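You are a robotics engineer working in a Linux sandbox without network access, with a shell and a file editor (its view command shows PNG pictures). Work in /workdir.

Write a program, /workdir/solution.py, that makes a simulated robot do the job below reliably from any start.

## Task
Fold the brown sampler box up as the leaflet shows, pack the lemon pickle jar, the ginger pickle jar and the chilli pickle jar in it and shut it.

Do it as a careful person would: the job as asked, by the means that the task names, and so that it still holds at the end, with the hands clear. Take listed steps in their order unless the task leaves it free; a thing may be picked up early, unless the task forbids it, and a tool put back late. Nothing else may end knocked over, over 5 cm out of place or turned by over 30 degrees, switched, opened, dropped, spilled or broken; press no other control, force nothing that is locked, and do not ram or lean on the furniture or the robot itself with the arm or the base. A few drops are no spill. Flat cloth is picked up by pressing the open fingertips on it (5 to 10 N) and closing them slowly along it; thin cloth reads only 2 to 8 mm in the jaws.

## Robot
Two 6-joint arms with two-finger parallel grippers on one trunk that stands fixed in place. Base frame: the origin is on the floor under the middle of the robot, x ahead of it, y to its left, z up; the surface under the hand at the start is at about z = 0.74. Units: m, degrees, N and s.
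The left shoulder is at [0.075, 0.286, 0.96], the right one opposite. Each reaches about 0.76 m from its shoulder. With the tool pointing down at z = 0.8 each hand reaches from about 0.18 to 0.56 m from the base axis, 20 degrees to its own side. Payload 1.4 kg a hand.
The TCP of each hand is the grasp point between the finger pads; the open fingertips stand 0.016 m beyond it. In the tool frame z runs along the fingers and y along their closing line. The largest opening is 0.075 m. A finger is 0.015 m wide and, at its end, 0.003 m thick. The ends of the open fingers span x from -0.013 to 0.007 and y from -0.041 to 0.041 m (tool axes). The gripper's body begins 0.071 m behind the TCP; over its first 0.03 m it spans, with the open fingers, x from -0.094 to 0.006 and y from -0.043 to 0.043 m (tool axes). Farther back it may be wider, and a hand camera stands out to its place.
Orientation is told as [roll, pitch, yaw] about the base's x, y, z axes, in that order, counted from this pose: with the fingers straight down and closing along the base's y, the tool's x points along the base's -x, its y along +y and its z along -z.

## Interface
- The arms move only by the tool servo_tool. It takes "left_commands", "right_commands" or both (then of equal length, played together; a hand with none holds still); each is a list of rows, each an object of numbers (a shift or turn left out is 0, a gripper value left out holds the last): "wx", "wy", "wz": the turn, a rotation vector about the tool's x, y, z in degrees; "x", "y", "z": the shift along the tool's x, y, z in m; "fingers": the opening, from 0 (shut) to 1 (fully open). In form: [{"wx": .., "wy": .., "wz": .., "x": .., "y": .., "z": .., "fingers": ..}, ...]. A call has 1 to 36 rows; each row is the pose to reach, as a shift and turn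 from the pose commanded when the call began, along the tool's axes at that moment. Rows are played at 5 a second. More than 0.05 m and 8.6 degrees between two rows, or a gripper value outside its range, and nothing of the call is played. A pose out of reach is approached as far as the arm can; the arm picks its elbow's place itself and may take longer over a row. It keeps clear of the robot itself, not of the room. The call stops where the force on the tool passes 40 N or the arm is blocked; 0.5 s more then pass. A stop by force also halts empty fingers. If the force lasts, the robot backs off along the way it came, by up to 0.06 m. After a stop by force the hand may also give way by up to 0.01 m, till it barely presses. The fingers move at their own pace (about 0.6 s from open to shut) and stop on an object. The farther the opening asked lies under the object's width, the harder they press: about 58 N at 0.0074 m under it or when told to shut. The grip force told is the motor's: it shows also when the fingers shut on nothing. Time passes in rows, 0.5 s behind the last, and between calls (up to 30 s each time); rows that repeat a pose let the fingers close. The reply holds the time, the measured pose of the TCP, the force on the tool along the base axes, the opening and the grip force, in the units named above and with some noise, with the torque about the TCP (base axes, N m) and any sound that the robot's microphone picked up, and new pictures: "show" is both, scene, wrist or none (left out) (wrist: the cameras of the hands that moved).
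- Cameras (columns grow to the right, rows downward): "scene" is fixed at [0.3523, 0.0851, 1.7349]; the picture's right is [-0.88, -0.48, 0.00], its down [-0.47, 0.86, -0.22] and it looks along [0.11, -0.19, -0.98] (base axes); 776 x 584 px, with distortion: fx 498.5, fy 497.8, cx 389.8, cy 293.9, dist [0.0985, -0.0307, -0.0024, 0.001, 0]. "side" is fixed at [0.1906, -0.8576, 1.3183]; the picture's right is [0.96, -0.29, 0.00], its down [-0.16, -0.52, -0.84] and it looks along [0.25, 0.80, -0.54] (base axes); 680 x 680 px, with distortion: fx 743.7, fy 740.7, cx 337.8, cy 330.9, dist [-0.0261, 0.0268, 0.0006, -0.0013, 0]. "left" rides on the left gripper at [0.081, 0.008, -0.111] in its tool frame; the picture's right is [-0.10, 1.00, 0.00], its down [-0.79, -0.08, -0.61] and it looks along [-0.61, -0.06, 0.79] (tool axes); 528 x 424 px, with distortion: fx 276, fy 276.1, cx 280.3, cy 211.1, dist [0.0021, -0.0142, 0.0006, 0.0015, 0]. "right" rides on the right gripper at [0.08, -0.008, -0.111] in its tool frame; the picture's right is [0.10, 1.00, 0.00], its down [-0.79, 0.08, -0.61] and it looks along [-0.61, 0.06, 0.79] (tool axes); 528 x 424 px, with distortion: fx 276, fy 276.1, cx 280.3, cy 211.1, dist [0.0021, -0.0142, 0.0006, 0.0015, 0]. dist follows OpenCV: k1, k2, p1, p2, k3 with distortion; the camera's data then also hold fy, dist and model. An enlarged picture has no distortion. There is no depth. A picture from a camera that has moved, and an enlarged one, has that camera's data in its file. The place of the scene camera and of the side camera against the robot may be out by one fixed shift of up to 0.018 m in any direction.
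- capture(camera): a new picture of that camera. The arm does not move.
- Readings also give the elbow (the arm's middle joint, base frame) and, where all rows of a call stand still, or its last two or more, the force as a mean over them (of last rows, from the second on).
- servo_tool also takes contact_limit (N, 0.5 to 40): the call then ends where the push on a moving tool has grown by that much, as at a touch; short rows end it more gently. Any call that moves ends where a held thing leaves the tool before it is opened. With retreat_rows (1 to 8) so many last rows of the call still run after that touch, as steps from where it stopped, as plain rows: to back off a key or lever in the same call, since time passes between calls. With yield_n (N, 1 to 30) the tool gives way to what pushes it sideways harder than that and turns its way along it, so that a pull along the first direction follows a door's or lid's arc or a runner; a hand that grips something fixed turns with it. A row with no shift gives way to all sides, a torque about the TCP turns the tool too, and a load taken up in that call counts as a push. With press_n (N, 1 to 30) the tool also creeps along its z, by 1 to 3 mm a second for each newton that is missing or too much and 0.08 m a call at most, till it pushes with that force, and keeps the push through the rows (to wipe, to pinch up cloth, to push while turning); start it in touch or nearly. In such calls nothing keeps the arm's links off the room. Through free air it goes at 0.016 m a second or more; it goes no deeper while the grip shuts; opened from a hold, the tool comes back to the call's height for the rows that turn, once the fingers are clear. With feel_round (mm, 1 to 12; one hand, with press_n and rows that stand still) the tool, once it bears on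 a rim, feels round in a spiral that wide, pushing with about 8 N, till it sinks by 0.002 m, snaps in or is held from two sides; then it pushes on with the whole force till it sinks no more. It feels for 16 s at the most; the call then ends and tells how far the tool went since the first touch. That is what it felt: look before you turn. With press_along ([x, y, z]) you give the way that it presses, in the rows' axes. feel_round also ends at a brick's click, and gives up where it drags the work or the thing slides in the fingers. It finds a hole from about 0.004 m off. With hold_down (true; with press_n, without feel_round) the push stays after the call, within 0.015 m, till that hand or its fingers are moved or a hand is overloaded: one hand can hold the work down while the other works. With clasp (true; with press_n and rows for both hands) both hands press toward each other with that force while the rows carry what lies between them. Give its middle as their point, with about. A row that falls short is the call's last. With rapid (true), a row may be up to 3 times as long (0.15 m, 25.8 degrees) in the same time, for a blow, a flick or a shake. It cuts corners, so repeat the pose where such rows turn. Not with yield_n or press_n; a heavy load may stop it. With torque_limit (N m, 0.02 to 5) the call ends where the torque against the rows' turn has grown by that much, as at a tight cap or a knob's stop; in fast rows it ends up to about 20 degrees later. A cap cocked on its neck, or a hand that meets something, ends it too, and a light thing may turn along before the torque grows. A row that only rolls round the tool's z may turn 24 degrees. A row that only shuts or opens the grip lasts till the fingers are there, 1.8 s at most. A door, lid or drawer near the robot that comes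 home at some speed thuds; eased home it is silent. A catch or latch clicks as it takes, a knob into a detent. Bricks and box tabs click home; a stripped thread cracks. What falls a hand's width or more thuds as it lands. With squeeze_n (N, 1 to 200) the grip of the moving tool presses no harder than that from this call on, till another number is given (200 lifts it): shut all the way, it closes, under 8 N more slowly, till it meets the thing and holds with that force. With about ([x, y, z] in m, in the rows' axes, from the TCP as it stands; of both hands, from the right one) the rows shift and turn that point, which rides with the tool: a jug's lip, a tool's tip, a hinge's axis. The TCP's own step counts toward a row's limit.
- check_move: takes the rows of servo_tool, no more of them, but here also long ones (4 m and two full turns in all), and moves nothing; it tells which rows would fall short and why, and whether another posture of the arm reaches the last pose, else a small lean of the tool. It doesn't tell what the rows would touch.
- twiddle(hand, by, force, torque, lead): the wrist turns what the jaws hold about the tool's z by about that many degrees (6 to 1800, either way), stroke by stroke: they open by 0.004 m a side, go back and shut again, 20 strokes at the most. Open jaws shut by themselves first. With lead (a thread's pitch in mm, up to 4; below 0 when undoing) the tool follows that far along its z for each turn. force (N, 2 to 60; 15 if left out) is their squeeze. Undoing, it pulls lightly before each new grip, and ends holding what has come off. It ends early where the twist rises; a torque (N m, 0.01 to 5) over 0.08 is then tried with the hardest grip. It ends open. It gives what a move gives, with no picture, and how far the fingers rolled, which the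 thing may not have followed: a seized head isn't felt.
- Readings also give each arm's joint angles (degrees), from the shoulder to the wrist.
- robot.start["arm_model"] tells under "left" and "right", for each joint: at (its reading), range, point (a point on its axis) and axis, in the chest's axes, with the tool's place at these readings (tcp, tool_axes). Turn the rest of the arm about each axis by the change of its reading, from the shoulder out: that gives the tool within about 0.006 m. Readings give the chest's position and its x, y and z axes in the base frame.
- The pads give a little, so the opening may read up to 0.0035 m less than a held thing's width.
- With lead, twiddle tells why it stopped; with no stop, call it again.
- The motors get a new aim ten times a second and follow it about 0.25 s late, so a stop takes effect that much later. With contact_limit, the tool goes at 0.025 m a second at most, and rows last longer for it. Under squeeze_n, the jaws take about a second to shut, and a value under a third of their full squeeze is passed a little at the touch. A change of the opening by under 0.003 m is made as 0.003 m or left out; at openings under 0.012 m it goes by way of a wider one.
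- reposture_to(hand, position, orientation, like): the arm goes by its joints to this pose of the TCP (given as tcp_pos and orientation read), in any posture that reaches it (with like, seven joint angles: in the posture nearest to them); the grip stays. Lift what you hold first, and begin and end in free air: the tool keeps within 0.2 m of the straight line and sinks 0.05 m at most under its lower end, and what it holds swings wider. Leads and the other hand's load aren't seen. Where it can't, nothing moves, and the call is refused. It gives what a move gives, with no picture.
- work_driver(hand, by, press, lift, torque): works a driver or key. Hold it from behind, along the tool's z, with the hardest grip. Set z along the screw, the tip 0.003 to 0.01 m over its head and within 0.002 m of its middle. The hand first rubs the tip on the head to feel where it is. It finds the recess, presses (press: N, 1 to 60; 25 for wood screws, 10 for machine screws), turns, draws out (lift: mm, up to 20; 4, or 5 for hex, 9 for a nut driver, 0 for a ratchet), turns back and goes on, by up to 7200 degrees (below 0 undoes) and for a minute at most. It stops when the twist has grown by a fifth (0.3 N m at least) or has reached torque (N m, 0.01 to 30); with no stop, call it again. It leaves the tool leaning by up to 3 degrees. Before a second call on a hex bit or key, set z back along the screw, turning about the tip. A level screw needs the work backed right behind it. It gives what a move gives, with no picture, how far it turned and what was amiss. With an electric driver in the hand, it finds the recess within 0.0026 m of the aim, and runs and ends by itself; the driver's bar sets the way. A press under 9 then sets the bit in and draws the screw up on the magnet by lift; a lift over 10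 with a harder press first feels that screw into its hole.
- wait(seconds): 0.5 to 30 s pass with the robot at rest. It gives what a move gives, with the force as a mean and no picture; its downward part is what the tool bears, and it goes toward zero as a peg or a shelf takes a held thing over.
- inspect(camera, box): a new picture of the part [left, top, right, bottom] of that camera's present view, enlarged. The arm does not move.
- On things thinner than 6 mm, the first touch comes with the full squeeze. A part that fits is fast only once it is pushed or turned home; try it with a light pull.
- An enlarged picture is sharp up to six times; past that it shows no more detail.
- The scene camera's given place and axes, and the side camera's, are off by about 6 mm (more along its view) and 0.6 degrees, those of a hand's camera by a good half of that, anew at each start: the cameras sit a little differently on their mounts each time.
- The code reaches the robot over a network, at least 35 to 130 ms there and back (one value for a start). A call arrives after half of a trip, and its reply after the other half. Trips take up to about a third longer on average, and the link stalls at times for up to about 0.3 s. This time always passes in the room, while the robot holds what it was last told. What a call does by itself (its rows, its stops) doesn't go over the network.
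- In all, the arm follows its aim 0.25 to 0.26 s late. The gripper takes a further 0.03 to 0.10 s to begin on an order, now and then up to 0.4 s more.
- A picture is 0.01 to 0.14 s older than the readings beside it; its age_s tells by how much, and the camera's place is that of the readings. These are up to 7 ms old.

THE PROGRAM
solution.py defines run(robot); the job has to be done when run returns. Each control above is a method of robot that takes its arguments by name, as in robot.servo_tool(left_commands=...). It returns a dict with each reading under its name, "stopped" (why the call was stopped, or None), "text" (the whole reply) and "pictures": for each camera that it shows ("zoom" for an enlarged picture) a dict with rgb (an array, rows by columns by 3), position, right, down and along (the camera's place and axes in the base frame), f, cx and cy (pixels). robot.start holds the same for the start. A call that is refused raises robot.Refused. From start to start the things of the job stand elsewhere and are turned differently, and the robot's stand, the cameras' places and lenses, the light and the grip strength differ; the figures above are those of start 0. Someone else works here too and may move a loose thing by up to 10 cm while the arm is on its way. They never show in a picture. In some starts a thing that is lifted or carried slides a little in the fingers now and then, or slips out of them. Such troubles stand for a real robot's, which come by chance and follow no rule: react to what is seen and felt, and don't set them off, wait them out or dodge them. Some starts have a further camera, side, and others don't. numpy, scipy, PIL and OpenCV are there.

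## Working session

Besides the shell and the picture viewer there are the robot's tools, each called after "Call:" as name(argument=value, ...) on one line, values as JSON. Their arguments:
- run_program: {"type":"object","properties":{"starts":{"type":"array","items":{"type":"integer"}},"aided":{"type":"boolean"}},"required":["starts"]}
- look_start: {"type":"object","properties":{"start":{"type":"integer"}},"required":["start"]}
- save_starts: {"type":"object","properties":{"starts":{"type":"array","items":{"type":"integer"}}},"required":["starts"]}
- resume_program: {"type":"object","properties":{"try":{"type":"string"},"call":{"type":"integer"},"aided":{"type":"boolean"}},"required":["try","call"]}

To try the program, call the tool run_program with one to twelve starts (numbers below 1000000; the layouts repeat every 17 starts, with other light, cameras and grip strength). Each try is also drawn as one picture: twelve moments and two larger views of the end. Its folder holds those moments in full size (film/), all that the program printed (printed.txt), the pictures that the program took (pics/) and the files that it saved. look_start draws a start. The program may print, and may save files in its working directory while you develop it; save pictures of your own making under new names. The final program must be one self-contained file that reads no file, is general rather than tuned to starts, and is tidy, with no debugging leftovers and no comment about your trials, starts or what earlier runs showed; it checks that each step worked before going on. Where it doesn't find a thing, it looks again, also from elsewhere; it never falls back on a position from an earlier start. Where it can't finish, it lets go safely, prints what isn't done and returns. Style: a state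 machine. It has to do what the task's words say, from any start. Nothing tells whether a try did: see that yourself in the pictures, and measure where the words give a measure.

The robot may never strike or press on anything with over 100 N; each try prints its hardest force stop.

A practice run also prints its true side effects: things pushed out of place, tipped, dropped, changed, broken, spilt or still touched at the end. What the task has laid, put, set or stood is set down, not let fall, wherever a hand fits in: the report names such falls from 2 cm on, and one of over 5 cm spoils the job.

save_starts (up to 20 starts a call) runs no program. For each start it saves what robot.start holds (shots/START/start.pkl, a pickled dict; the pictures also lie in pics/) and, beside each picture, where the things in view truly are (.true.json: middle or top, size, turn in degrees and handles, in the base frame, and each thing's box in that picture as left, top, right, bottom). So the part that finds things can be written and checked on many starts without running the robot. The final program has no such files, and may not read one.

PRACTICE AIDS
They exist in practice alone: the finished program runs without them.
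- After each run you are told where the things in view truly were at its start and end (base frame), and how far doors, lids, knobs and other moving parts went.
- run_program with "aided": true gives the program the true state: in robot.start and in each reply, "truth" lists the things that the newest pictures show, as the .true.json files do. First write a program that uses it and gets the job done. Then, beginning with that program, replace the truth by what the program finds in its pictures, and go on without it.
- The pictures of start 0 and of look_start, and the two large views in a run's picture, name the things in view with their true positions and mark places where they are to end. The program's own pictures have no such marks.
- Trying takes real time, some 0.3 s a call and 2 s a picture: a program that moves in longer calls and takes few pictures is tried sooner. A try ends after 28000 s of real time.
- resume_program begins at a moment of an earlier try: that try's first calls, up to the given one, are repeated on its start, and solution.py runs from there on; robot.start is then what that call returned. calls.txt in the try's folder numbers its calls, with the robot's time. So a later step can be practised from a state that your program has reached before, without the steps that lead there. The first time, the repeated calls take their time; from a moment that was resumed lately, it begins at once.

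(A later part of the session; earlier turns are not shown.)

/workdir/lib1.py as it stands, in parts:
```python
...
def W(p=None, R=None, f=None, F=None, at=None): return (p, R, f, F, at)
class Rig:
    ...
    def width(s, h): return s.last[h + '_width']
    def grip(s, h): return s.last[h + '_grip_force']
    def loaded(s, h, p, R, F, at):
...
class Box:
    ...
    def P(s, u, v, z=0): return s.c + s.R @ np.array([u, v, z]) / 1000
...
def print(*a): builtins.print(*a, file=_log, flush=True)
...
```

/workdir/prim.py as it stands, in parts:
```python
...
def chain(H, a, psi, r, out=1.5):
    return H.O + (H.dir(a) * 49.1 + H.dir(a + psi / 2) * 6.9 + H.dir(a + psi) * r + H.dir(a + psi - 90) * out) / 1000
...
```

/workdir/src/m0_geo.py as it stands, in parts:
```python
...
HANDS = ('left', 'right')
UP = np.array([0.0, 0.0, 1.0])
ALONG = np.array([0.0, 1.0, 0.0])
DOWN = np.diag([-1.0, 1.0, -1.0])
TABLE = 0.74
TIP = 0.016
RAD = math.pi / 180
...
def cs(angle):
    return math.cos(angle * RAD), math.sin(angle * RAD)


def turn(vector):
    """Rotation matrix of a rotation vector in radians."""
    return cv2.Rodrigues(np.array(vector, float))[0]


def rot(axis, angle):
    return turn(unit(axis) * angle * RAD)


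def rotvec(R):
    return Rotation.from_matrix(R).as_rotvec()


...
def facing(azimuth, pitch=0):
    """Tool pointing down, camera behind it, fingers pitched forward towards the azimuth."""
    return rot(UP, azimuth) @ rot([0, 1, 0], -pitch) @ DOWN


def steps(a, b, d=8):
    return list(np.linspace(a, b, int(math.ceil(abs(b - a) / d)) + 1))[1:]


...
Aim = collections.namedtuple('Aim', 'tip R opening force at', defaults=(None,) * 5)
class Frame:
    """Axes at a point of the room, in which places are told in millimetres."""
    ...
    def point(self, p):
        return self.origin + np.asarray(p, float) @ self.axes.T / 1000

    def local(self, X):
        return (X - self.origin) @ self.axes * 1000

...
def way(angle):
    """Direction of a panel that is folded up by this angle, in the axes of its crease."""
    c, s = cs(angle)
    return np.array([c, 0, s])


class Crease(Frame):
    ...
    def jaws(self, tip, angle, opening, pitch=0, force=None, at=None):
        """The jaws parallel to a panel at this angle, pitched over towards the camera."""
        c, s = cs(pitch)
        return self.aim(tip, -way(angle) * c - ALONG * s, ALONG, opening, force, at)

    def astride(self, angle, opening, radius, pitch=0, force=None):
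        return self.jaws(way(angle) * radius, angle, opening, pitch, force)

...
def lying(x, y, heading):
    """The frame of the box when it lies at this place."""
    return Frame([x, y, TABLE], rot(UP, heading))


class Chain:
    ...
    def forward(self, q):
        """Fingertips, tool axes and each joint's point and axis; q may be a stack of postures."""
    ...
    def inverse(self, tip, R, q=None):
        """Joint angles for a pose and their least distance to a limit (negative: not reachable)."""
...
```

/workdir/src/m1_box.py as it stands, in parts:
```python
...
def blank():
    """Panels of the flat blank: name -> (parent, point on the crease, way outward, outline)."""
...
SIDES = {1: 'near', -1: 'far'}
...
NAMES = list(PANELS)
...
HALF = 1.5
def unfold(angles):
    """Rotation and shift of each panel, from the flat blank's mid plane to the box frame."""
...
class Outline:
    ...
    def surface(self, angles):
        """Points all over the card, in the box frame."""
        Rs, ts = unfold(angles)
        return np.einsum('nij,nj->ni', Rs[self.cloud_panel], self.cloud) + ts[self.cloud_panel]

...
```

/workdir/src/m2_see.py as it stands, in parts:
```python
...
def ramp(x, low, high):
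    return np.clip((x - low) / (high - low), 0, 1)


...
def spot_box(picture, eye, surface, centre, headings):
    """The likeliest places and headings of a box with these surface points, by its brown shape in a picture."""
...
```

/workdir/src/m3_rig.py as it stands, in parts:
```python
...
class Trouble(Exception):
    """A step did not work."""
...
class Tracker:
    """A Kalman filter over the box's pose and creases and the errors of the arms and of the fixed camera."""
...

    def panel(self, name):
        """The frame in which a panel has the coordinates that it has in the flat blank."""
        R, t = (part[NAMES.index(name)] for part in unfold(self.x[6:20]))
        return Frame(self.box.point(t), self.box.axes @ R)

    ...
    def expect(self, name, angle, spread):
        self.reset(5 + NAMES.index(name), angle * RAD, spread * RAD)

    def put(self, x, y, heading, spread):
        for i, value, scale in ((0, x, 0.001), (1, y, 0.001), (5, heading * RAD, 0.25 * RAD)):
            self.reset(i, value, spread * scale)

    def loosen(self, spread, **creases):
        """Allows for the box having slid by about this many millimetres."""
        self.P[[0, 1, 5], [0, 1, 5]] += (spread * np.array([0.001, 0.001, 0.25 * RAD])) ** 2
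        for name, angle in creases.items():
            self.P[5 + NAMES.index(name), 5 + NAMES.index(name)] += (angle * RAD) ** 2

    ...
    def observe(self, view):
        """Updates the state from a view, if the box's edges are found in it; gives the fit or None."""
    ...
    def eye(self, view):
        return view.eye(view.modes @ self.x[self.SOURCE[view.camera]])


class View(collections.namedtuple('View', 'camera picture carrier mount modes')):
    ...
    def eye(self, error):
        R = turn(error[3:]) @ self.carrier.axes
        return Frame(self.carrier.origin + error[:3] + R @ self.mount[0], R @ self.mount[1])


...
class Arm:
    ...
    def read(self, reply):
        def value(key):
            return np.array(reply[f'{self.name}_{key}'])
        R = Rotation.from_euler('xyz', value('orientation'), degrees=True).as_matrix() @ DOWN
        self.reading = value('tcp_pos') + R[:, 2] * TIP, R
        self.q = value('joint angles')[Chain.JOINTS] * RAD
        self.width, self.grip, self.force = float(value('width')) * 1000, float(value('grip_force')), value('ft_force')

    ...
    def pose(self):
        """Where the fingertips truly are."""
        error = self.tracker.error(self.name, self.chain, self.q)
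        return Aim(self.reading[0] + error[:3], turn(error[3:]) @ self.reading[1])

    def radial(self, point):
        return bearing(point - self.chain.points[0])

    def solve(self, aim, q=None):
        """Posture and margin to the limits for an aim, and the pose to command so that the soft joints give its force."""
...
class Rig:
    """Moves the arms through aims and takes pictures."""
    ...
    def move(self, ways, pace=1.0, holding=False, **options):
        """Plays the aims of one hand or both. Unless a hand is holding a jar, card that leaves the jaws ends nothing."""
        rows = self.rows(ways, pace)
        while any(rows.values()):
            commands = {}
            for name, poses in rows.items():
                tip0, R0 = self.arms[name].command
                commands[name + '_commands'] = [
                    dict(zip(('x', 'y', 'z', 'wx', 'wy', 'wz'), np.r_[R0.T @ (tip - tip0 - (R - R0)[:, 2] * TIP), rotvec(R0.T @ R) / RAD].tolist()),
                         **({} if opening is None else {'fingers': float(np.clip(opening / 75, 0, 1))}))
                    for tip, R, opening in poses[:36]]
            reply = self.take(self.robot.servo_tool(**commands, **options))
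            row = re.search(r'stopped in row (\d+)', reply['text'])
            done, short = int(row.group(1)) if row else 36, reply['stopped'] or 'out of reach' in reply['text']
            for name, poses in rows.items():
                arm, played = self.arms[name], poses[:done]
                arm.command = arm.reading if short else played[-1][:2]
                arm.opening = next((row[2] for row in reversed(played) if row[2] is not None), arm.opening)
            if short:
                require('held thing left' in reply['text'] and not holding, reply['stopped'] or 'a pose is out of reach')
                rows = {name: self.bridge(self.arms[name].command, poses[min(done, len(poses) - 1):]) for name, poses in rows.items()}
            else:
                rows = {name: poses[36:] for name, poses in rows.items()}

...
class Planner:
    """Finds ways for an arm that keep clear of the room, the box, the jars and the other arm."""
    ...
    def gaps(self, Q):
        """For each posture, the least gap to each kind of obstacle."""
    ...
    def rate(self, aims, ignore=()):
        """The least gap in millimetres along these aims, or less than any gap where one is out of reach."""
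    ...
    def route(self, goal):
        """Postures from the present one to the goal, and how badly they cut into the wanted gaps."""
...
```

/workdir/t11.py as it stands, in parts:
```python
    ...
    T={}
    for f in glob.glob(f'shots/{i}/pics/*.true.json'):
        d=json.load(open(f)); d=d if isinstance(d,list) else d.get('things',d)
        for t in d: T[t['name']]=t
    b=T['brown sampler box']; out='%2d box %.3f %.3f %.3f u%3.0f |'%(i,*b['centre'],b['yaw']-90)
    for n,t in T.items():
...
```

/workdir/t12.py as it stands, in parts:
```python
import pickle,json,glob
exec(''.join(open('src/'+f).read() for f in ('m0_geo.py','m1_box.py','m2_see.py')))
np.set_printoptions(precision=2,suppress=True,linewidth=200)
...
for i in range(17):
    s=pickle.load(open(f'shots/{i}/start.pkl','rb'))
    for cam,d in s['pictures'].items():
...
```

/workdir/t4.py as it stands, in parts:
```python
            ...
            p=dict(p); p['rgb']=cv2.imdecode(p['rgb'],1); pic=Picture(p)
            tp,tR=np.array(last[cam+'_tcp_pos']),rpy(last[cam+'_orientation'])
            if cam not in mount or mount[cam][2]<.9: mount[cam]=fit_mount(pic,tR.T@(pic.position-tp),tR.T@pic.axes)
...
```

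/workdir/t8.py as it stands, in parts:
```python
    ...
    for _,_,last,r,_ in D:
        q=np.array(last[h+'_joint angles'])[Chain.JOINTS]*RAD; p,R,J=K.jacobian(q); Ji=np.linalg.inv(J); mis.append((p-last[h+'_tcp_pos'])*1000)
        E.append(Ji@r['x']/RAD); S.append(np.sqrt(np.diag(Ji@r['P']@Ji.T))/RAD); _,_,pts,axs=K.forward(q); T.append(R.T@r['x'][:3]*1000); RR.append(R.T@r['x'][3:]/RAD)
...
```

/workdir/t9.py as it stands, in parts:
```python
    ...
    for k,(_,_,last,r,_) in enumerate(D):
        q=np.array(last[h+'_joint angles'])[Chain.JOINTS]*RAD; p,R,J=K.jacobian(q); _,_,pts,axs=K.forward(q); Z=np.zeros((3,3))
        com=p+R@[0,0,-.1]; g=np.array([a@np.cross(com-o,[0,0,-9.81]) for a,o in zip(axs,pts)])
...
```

```bash
cd /workdir && python - <<'E'
s=open('src/m3_rig.py').read()
s=s.replace('''    def panel(self, name):
        """The frame in which a panel has the coordinates that it has in the flat blank."""
        R, t = (part[NAMES.index(name)] for part in unfold(self.x[6:20]))
''','''    def panel(self, name, **creases):
        """The frame in which a panel has its coordinates of the flat blank; creases may be given other angles."""
        angles = [creases.get(crease, self.angle(crease)) * RAD for crease in NAMES[1:]]
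        R, t = (part[NAMES.index(name)] for part in unfold(angles))
''')
s=s.replace('''        error = self.tracker.error(self.name, self.chain, self.q)
        return Aim(self.reading[0] + error[:3], turn(error[3:]) @ self.reading[1])
''','''        return self.true_pose(self.q, *self.reading)

    def true_pose(self, q, tip, R):
        error = self.tracker.error(self.name, self.chain, q)
        return Aim(tip + error[:3], turn(error[3:]) @ R)
''')
open('src/m3_rig.py','w').write(s)
E
cat > src/m4_job.py <<'E'
# ---------------------------------------------------------------- the job

# Where the box is worked on (x, y, heading), so that both arms reach the part in hand.
EAR_PLACE = (0.385, -0.075, 54)
ROLL_PLACE = (0.35, -0.11, 55)
WING_PLACE = (0.41, -0.03, 62)
SHUT_PLACE = (0.40, -0.025, 73)
REST = {'left': Aim(np.array([0.27, 0.27, 0.95]), facing(0)), 'right': Aim(np.array([0.27, -0.42, 0.95]), facing(0))}
SHUT = Aim(opening=0)


def raised(aim, millimetres, opening=None):
    return Aim(aim.tip + UP * millimetres / 1000, aim.R, aim.opening if opening is None else opening)


def withdrawn(aim, millimetres, opening=None):
    return Aim(aim.tip - aim.R[:, 2] * millimetres / 1000, aim.R, aim.opening if opening is None else opening)


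class Hands:
    """Moves and looks that all steps of the job share."""

    def __init__(self, robot):
        self.tracker = Tracker()
        self.rig = Rig(robot, self.tracker)
        self.arms = self.rig.arms
        self.jars, self.done = {}, set()

    def go(self, hand, aims, **options):
        self.rig.move({hand: aims}, **options)

    def planner(self, hand, opening, without=None, load=0):
        return Planner(self.rig, hand, [place for jar, place in self.jars.items() if jar != without], opening, load)

    def travel(self, hand, goal, carrying=None):
        """Goes to an aim by a way that keeps clear of everything."""
        arm = self.arms[hand]
        q, margin, _ = arm.solve(goal)
        require(margin > 0, 'a pose is out of reach')
        opening = arm.width if goal.opening is None else goal.opening
        postures, cut = self.planner(hand, max(opening, arm.width), carrying, 0.035 if carrying else 0).route(q)
        require(cut < 0.15, f'the {hand} hand finds no free way')
        aims = [arm.true_pose(q, *arm.chain.forward(q)[:2])._replace(opening=goal.opening) for q in postures[:-1]]
        self.go(hand, aims + [goal], holding=bool(carrying))

    def rest(self, hand):
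        if np.linalg.norm(self.arms[hand].pose.tip - REST[hand].tip) > 0.03:
            self.travel(hand, REST[hand])

    def look(self, camera):
        return self.tracker.observe(self.rig.view(camera, self.tracker.box.point((-60, 0, 30))))

    def search(self, headings):
        """Finds the box anew in the fixed camera's picture."""
        view, tracker = self.rig.view('scene'), self.tracker
        before, best = (tracker.x.copy(), tracker.P.copy()), None
        for place in spot_box(view.picture, tracker.eye(view), tracker.surface(), tracker.box.origin, headings):
            tracker.put(*place, 10)
            fit = tracker.observe(view)
            score = fit and (fit['support'] - 0.5) @ fit['weight']
            if fit and (best is None or score > best[0]):
                best = score, tracker.x, tracker.P
            tracker.x, tracker.P = before[0].copy(), before[1].copy()
        require(best, 'the box is not to be seen')
        tracker.x, tracker.P = best[1:]

    def locate(self, *cameras):
        """Looks at the box with these cameras, and searches for it if they do not show it where it was."""
        if not any([self.look(camera) for camera in cameras]):
            self.search(self.tracker.heading + np.arange(-40, 41, 5))
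            for camera in cameras:
                self.look(camera)

    def approach(self, hand, goal, *cameras):
        """Goes to goal() and looks, until that place holds still."""
        for _ in range(3):
            aim = goal()
            self.travel(hand, aim)
            self.locate(*cameras, hand)
            if np.linalg.norm(goal().tip - aim.tip) < 0.015:
                return
        raise Trouble('the box does not stay where it was seen')

    def pinch(self, hand, aim, thinnest, thickest, what):
        self.go(hand, [aim._replace(opening=0)] * 3, squeeze_n=200)
        require(thinnest < self.arms[hand].width < thickest, f'{what} is not in the jaws')

    def squeeze(self, hand, newtons):
        """Shuts the jaws with a limited force, until they have come to rest."""
        arm = self.arms[hand]
        for _ in range(5):
            before = arm.width
            self.go(hand, [SHUT], squeeze_n=newtons)
            if arm.grip > 0.75 * newtons and abs(arm.width - before) < 2 or arm.width < 1:
                break

    def hold_down(self, hand, u, v, pitch):
        """Pins the blank to the table with the shut fingertips."""
        tip = self.tracker.box.point((u, v, 3))
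        aim = Aim(tip, facing(self.arms[hand].radial(tip), pitch), 0)
        self.travel(hand, raised(aim, 60))
        self.go(hand, [raised(aim, z) for z in (25, 12, 6, 2)] + [aim._replace(force=-UP * n) for n in (6, 12, 18)])

    def lift_off(self, hand, millimetres=70):
        self.go(hand, [raised(self.arms[hand].pose, z) for z in (10, millimetres)])

    def grip_on_box(self, hand):
        """A function that gives the hand's aim for a frame of the box that it holds."""
        box, grip = self.tracker.box, self.arms[hand].pose
        return lambda to: Aim(to.point(box.local(grip.tip)), to.axes @ box.axes.T @ grip.R)

    def carry(self, hand, place):
        """Slides the box, which the hand has pinched, to another place."""
        aim_for, begin = self.grip_on_box(hand), (*self.tracker.box.origin[:2], self.tracker.heading)
        aims = [raised(aim_for(lying(*at)), 2) for at in np.linspace(begin, place, 7)]
        self.go(hand, aims + [raised(aims[-1], -2)], pace=0.5)
        self.tracker.put(*place, 5)


class Job(Hands):
    """The state machine: each state does one step, checks it and names the next state."""

    def survey(self):
        for hand in HANDS:
            self.rest(hand)
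        self.search(np.arange(-180, 180, 5))
        self.locate('scene')
        for hand, views in (('right', ((40, 0, 35), (20, 20, -35))), ('left', ((60, 20, 35), (90, 30, -35)))):
            for u, v, lean in views:
                tip = self.tracker.box.point((u, v, 130))
                tip[:2] += np.clip((0.38, -0.03) - tip[:2], -0.08, 0.08)
                R = facing(self.arms[hand].radial(tip), 10) @ rot([1, 0, 0], lean * 0.6) @ rot(UP, lean)
                self.travel(hand, Aim(tip, R, 75))
                self.locate(hand)
            self.rest(hand)
        return self.clear_table

    # ---- side walls

    def side(self, s, u=0):
        return self.tracker.box.crease((u, s * 81.5, HALF), (0, s, 0), (-1, 0, 0))

    def claw_room(self, s, u):
        crease = self.side(s, u)
        aims = [crease.finger(np.array([-14, 0, z]), 87, 74) for z in (60, 0)] + [crease.finger(np.zeros(3), 145, 45)]
        return min(25, self.planner('right', 74).rate(aims, ignore=('table', 'card')))

    def side_walls(self):
        while todo := [s for s in (-1, 1) if SIDES[s] + ' wall' not in self.done]:
            room, s, u = max(((self.claw_room(s, u), s, u) for u in (0, -25, 25, -50) for s in todo), key=lambda option: option[0])
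            require(room > -30, 'no side wall is within reach')
            self.approach('right', lambda: self.side(s, u).finger(np.array([-14, 0, 60]), 86.5, 73.5), 'scene')
            self.claw(self.side(s, u))
            crease = self.side(s, u)
            self.go('right', [crease.astride(88, 14, 3), crease.astride(88, 14, 15)])
            self.pinch('right', crease.astride(88, 0, 15), 1, 4.5, 'the side wall')
            self.tracker.expect(SIDES[s] + ' wall', 88, 3)
            self.tracker.loosen(6)
            self.locate('right')
            if len(todo) == 2:
                self.carry('right', EAR_PLACE)
                self.locate('right')
            crease = self.side(s, self.tracker.box.local(self.arms['right'].pose.tip)[0])
            self.go('right', [crease.astride(angle, 0, 15) for angle in steps(88, 128) + [128] * 5 + steps(128, 82)])
            require(self.arms['right'].width > 1, 'the side wall slipped out of the jaws')
            self.go('right', [crease.astride(82, 30, 17), crease.astride(82, 30, 25), crease.astride(82, 30, 95)])
            self.tracker.expect(SIDES[s] + ' wall', 76, 5)
            self.tracker.loosen(4)
            self.locate('right', 'scene')
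            require(self.tracker.angle(SIDES[s] + ' wall') > 62, 'the side wall does not stay up')
            self.done.add(SIDES[s] + ' wall')
        return self.ears

    def claw(self, crease):
        """Raises a flat wall: one finger stands in the crease, the other hooks the edge, and the hand leans inward."""
        arm, lean = self.arms['right'], 86.5

        def stand(tip, lean, gap, newtons=0, opening=None):
            return crease.finger(np.asarray(tip, float), lean, gap, opening, force=-UP * newtons)

        self.go('right', [stand((-14, 0, z), lean, 73.5) for z in (25, 12, 6, 2)] + [stand((-14, 0, 0), lean, 73.5, n) for n in (10, 20, 20)]
                + [stand((-12, 0, 0), lean, 61.5, 22), stand((-5, 0, 0), lean, 53.5, 28)])
        self.squeeze('right', 24)
        for _ in range(4):
            width = arm.width
            if width < 8:
                break
            tip = crease.local(arm.pose.tip) - (width / 2, 0, 0)
            self.go('right', [stand(tip, angle, width, 28, 0) for angle in [lean + 2] + steps(lean + 2, 145, 6) + [145] * 3])
            require(arm.width > width - 10, 'the finger slipped off the side wall')
            lean, inward = 89, tip - (7, 0, 0)
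            self.go('right', [stand(tip, 145, 57.5, 14)] * 2 + [stand(tip + UP * 5, 145, 59.5)]
                    + [stand(inward + UP * 7, angle, 65.5) for angle in steps(145, lean)]
                    + [stand(inward, lean, 63.5, 14), stand(inward, lean, width + 5, 28)])
            self.squeeze('right', 24)
        require(1 < arm.width < 8, 'the side wall did not rise')

    # ---- ears

    def ears(self):
        for hand, s, end in (('right', -1, 'back'), ('right', 1, 'back'), ('right', -1, 'front'), ('left', 1, 'front')):
            ear = f'{SIDES[s]} {end} ear'
            if ear in self.done:
                continue
            if hand == 'left':
                self.lift_off('left')
                self.rest('left')
                self.hold_down('right', -150, -30, 10)
            elif self.arms['left'].pose.tip[2] > TABLE + 0.02:
                self.rest('right')
                self.hold_down('left', 165, 50, 30)
            self.approach(hand, lambda: self.ear_aims(s, end)[0])
            self.go(hand, self.ear_aims(s, end))
            self.tracker.expect(ear, 90 if end == 'back' else 80, 8)
            self.tracker.loosen(2, **{SIDES[s] + ' wall': 3})
            self.locate(hand, 'scene')
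            require(self.tracker.angle(ear) > (84 if end == 'back' else 62), f'the {ear} does not stay in')
            self.done.add(ear)
        self.lift_off('right')
        return self.roll_front

    def ear_aims(self, s, end):
        """One finger stays outside the side wall while the other sweeps the ear round and squeezes it against the wall."""
        back, wall = end == 'back', self.tracker.angle(SIDES[s] + ' wall')
        crease, beyond = self.side(s, -83.2 if back else 83.2), ALONG * (1 if back else -1)

        def finger(along, inside, pitch, height=24, gap=None, force=None):
            tip = way(wall) * height + way(wall + 90) * inside + beyond * along
            return crease.finger(tip, wall, max(0, inside + 9) if gap is None else gap, pitch=pitch, force=force)

        def sweep(angle, height=24):
            c, n = cs(angle)
            pitch = 8 + 22 * ramp(angle, 0, 90) if back else 8
            push = (way(wall + 90) * c - beyond * n) * 2.5 * ramp(angle, 0, 60)
            return finger(40 * c + (20 if back else 8) * ramp(angle, 0, 70), 40 * n - 9 * max(c, -0.2), pitch, height, force=push)

        aims = [sweep(-15, 90), sweep(-15, 45)] + [sweep(angle) for angle in [-15] + steps(-15, 150, 10)]
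        if back:
            return aims + [finger(-30, 20, 30), finger(-41, 12, 30)] + [finger(-41, 4.5, 30, gap=6)._replace(opening=0)] * 4 \
                + [finger(-41, 14, 30)] * 2 + [finger(-41, 14, 25, 60), finger(-30, 14, 10, 100)]
        return aims + [aims[-1]] * 4 + [finger(-27, 30, 8), finger(-27, 30, 8, 60), finger(-27, 30, 8, 100)]

    # ---- front wall

    def front(self, v=0):
        return self.tracker.box.crease((86.5, v, HALF), (1, 0, 0), ALONG)

    def roll_front(self):
        def far_wall(angle, opening, radius=20, force=None):
            return self.side(-1, -35).astride(angle, opening, radius, 20, force)

        def behind(front, roll, lean, gap=0):
            """The inner finger behind the inner wall, with the front wall at one angle and the roll at another."""
            tip = way(front) * 49.1 + way(front + roll / 2) * 6.9 + way(front + roll) * 33 + way(front + roll - 90) * 3
            return self.front(25).finger(tip, lean, gap, pitch=12)

        def low(u, z):
            return self.front(25).jaws((u - 86.5, 0, z - HALF), 47, 0, 12)

        self.rest('left')
        self.approach('right', lambda: far_wall(self.tracker.angle('far wall'), 40, 90))
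        wall = self.tracker.angle('far wall')
        self.go('right', [far_wall(wall, 40)])
        self.pinch('right', far_wall(wall, 0), 1, 4.5, 'the far wall')
        self.carry('right', ROLL_PLACE)
        self.locate('right', 'scene')
        self.approach('left', lambda: low(205, 70))
        grip = self.arms['right'].pose
        self.go('right', [raised(grip, 28)], pace=0.25)
        self.go('left', [low(212, 40), low(210, 10), low(175, 8)])
        self.go('right', [raised(grip, 14), grip, far_wall(88, 0), far_wall(88, 0, force=-way(90) * 15)], pace=0.3)
        self.go('left', [behind(a, a / 4, 47 + a * 0.13) for a in steps(5, 90, 7)]
                + [behind(90, roll, 60, min(65, (roll - 22) * 1.2)) for roll in steps(22, 90)]
                + [behind(90, 90 + 45 * k, 60 + 25 * k, 65 - 28 * k) for k in np.linspace(0, 1, 8)]
                + [behind(90, 135 + 40 * k, 85 + 5 * k, 37 - 24 * k) for k in np.linspace(0, 1, 8)])
        self.pinch('left', Aim(), 7.5, 12, 'the rolled front wall')
        for name, angle in (('front', 90), ('top', 72), ('inner', 108), ('near wall', 89), ('far wall', 89), ('near front ear', 90), ('far front ear', 90)):
            self.tracker.expect(name, angle, 2)
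        self.go('right', [far_wall(88, 0), far_wall(88, 25), far_wall(88, 25), far_wall(88, 25, 100)])
        return self.lock_front

    def on_roll(self, v, z, opening, pitch):
        return self.front(v).jaws((-3.5, 0, z - HALF), 90, opening, pitch)

    def lock_front(self):
        """The left hand keeps the roll together while the right fingertips press its tabs into the slots."""
        def on_top(z, newtons=0):
            return self.tracker.box.aim((80, -48, z), (0, 0.1, -1), (-1, 0, 0), 0, -UP * newtons)

        self.tracker.loosen(3)
        self.locate('left')
        self.go('left', [self.on_roll(25, 20, 12, 12)] * 2 + [self.on_roll(42, 22, 12, 35)])
        self.squeeze('left', 10)
        self.approach('right', lambda: on_top(85))
        self.rig.heard = ''
        self.go('right', [on_top(z) for z in (66, 60, 56)] + [on_top(53, n) for n in (4, 8, 12)])
        for newtons in (18, 24, 29, 34):
            self.go('right', [on_top(52, newtons - 3), on_top(52, newtons), on_top(52, newtons)])
            if 'click' in self.rig.heard:
                break
        self.go('right', [on_top(55), on_top(100)])
        require('click' in self.rig.heard, 'the tabs did not click into their slots')
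        self.tracker.expect('top', 80, 0.5)
        self.tracker.expect('inner', 100, 0.5)
        return self.back_wall

    # ---- back wall and lid

    def back_wall(self):
        """Creases the lid and then the back wall by tipping the tray over them while they lie on the table."""
        self.rest('right')
        self.go('left', [self.on_roll(42, 22, 13, 35)] * 2 + [self.on_roll(15, 12, 13, 25)])
        self.pinch('left', self.on_roll(15, 12, 0, 25), 7.5, 12, 'the front wall')
        box, aim_for = self.tracker.box, self.grip_on_box('left')

        def tipped(angle, pivot, slide, newtons=0):
            axes, edge = box.axes @ rot(ALONG, -angle), box.point((pivot + slide, 0, 0))
            aim = aim_for(Frame(edge - axes[:, 0] * pivot / 1000, axes))
            return aim._replace(force=-UP * newtons, at=edge)

        self.go('left', [tipped(a, -135.4, 200 * ramp(a, 0, 70)) for a in steps(0, 92, 5) + [92] * 4]
                + [tipped(a, -135.4, 130 + 70 * a / 92) for a in steps(92, 0, 6)])
        self.go('left', [tipped(a, -86.5, 130, 6 * ramp(a, 0, 25)) for a in steps(0, 88, 5) + [88] * 4]
                + [tipped(a, -86.5, 130 - 50 * ramp(a, 60, 0), 2 * ramp(a, 40, 88)) for a in steps(88, 0, 6)])
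        require(self.arms['left'].width > 7, 'the box slipped out of the jaws')
        self.tracker.put(*box.point((80, 0, 0))[:2], self.tracker.heading, 6)
        self.carry('left', WING_PLACE)
        self.tracker.expect('back', 42, 6)
        self.tracker.expect('lid', 42, 8)
        self.locate('scene', 'left')
        require(self.tracker.angle('back') > 22, 'the back wall does not stay up')
        return self.wings

    def clear_table(self):
        return self.side_walls

    def wings(self):
        return None
E
cat > src/dry.py <<'E'
# offline dry run: perfect robot, reports joint margins and gaps per call
import pickle,sys,glob,json,inspect as _i
exec(''.join(open('src/'+f).read()+'\n\n' for f in ('m0_geo.py','m1_box.py','m2_see.py','m3_rig.py','m4_job.py')))
np.set_printoptions(precision=0,suppress=True,linewidth=200)
class Fake:
    def __init__(s,i):
        s.start=pickle.load(open(f'shots/{i}/start.pkl','rb')); s.last=dict(s.start); s.n=0
    def servo_tool(s,**kw):
        s.n+=1; out=''
        for h in HANDS:
            if h+'_commands' not in kw: continue
            a=job.arms[h]; tip0,R0=a.command; p0=tip0-R0[:,2]*TIP; q=a.q; Q=[]; ms=[]; w=a.width; W=[]; pr=np.zeros(6)
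            for r in kw[h+'_commands']:
                v=np.array([r[k] for k in ('x','y','z','wx','wy','wz')]); R=R0@turn(v[3:]*RAD); p=p0+R0@v[:3]
                if np.linalg.norm(v[:3]-pr[:3])>.05 or np.linalg.norm(rotvec(turn(pr[3:]*RAD).T@turn(v[3:]*RAD)))>8.6*RAD: out+=' ROW TOO LONG'
                pr=v; q,m=a.chain.inverse(p+R[:,2]*TIP,R,q); Q.append(q); ms.append(m); w=r.get('fingers',w/75)*75; W.append(w)
            G={}
            for qq,ww in zip(Q,W):
                for k,g in job.planner(h,ww).gaps(qq[None]).items(): G[k]=min(G.get(k,1e9),g[0]*1000)
            k=int(np.argmin(ms)); bad={k:round(g) for k,g in G.items() if g<LIM and k not in ('table','card')}
            fr=[f for f in _i.stack() if hasattr(Job,f.function) and not hasattr(Hands,f.function)][0]
            if bad or min(ms)<6: out+=' %s:%d %s m%.0f %s %s'%(fr.function,fr.lineno-OFF,h[0],ms[k],np.degrees(Q[k]) if ms[k]<6 else '',bad)
            s.last.update({h+'_tcp_pos':p,h+'_orientation':Rotation.from_matrix(R@DOWN).as_euler('xyz',degrees=True),h+'_joint angles':np.degrees(np.insert(q,2,0)),h+'_width':max(w,2)/1000,h+'_grip_force':30})
        if out: print(s.n,out)
        return dict(s.last,stopped=None,text='click')
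    def wait(s,seconds): return dict(s.last,stopped=None,text='')
OFF=sum(open('src/'+f).read().count('\n')+2 for f in ('m0_geo.py','m1_box.py','m2_see.py','m3_rig.py')); LIM=12
def require(c,p):
    if not c and ('reach' in p or 'way' in p and 'stay' not in p): print('  REQ',p,_i.stack()[2].function)
i=int(sys.argv[1]); job=Job(Fake(i)); T={}
for f in glob.glob(f'shots/{i}/pics/*.true.json'):
    d=json.load(open(f))
    for t in (d if isinstance(d,list) else d['things']): T[t['name']]=t
b=T['brown sampler box']; job.tracker.put(*b['centre'][:2],b['yaw']-90,1)
Hands.look=lambda s,c:True; Hands.search=lambda s,h:None
if len(sys.argv)>2: exec(sys.argv[2])
st=job.survey
while st: st=st()
print('calls',job.rig.robot.n)
E
time python src/dry.py 0 2>&1 | tail -40
```

```text
  REQ a pose is out of reach move
  REQ a pose is out of reach move
  REQ a pose is out of reach move
  REQ a pose is out of reach move
  REQ a pose is out of reach move
  REQ a pose is out of reach move
  REQ a pose is out of reach move
  REQ a pose is out of reach move
  REQ a pose is out of reach move
  REQ a pose is out of reach move
  REQ a pose is out of reach move
  REQ a pose is out of reach move
  REQ a pose is out of reach move
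  REQ a pose is out of reach move
  REQ a pose is out of reach move
  REQ a pose is out of reach move
  REQ a pose is out of reach move
  REQ a pose is out of reach move
  REQ a pose is out of reach move
  REQ a pose is out of reach move
  REQ a pose is out of reach move
  REQ a pose is out of reach move
  REQ a pose is out of reach move
  REQ a pose is out of reach move
  REQ a pose is out of reach move
  REQ a pose is out of reach move
  REQ a pose is out of reach move
  REQ a pose is out of reach move
69  back_wall:323 l m-99 [ 32. 110.   1. 127.  94.  -5.] {'chest': -20}
70  back_wall:323 l m-99 [ 36. 111.   1. 127.  90.   1.] {}
  REQ a pose is out of reach move
  REQ a pose is out of reach move
  REQ a pose is out of reach move
  REQ a pose is out of reach move
  REQ a pose is out of reach move
  REQ a pose is out of reach move
  REQ a pose is out of reach move
  REQ a pose is out of reach move
71  back_wall:327 l m-99 [ 36. 110.   1. 127.  90.   1.] {}
calls 71
real	0m16.124s
user	0m15.714s
sys	0m0.592s
```

```bash
cd /workdir; ls; ls src; wc -l src/*.py
```

```text
e1.py
e10.py
e11.py
e12.py
e13.py
e14.py
e15.py
e16.py
e17.py
e18.py
e19.py
e2.py
e20.py
e21.py
e22.py
e23.py
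e24.py
e25.py
e26.py
e27.py
e28.py
e29.py
e3.py
e30.py
e4.py
e5.py
e6.py
e7.py
e8.py
e9.py
fit.py
geo.py
good_close.py
good_jars.py
kin.py
lib0.py
lib1.py
off.py
pics
prim.py
rect.py
runs
sheet.py
shots
show.sh
solution.py
src
srch.py
start0
t1.py
t10.py
t11.py
t12.py
t2.py
t3.py
t4.py
t5.py
t6.py
t7.py
t8.py
t9.py
tk.py
topview.py
v
dry.py
m0_geo.py
m1_box.py
m2_see.py
m3_rig.py
m4_job.py
   39 src/dry.py
  177 src/m0_geo.py
  121 src/m1_box.py
  256 src/m2_see.py
  354 src/m3_rig.py
  338 src/m4_job.py
 1285 total
```

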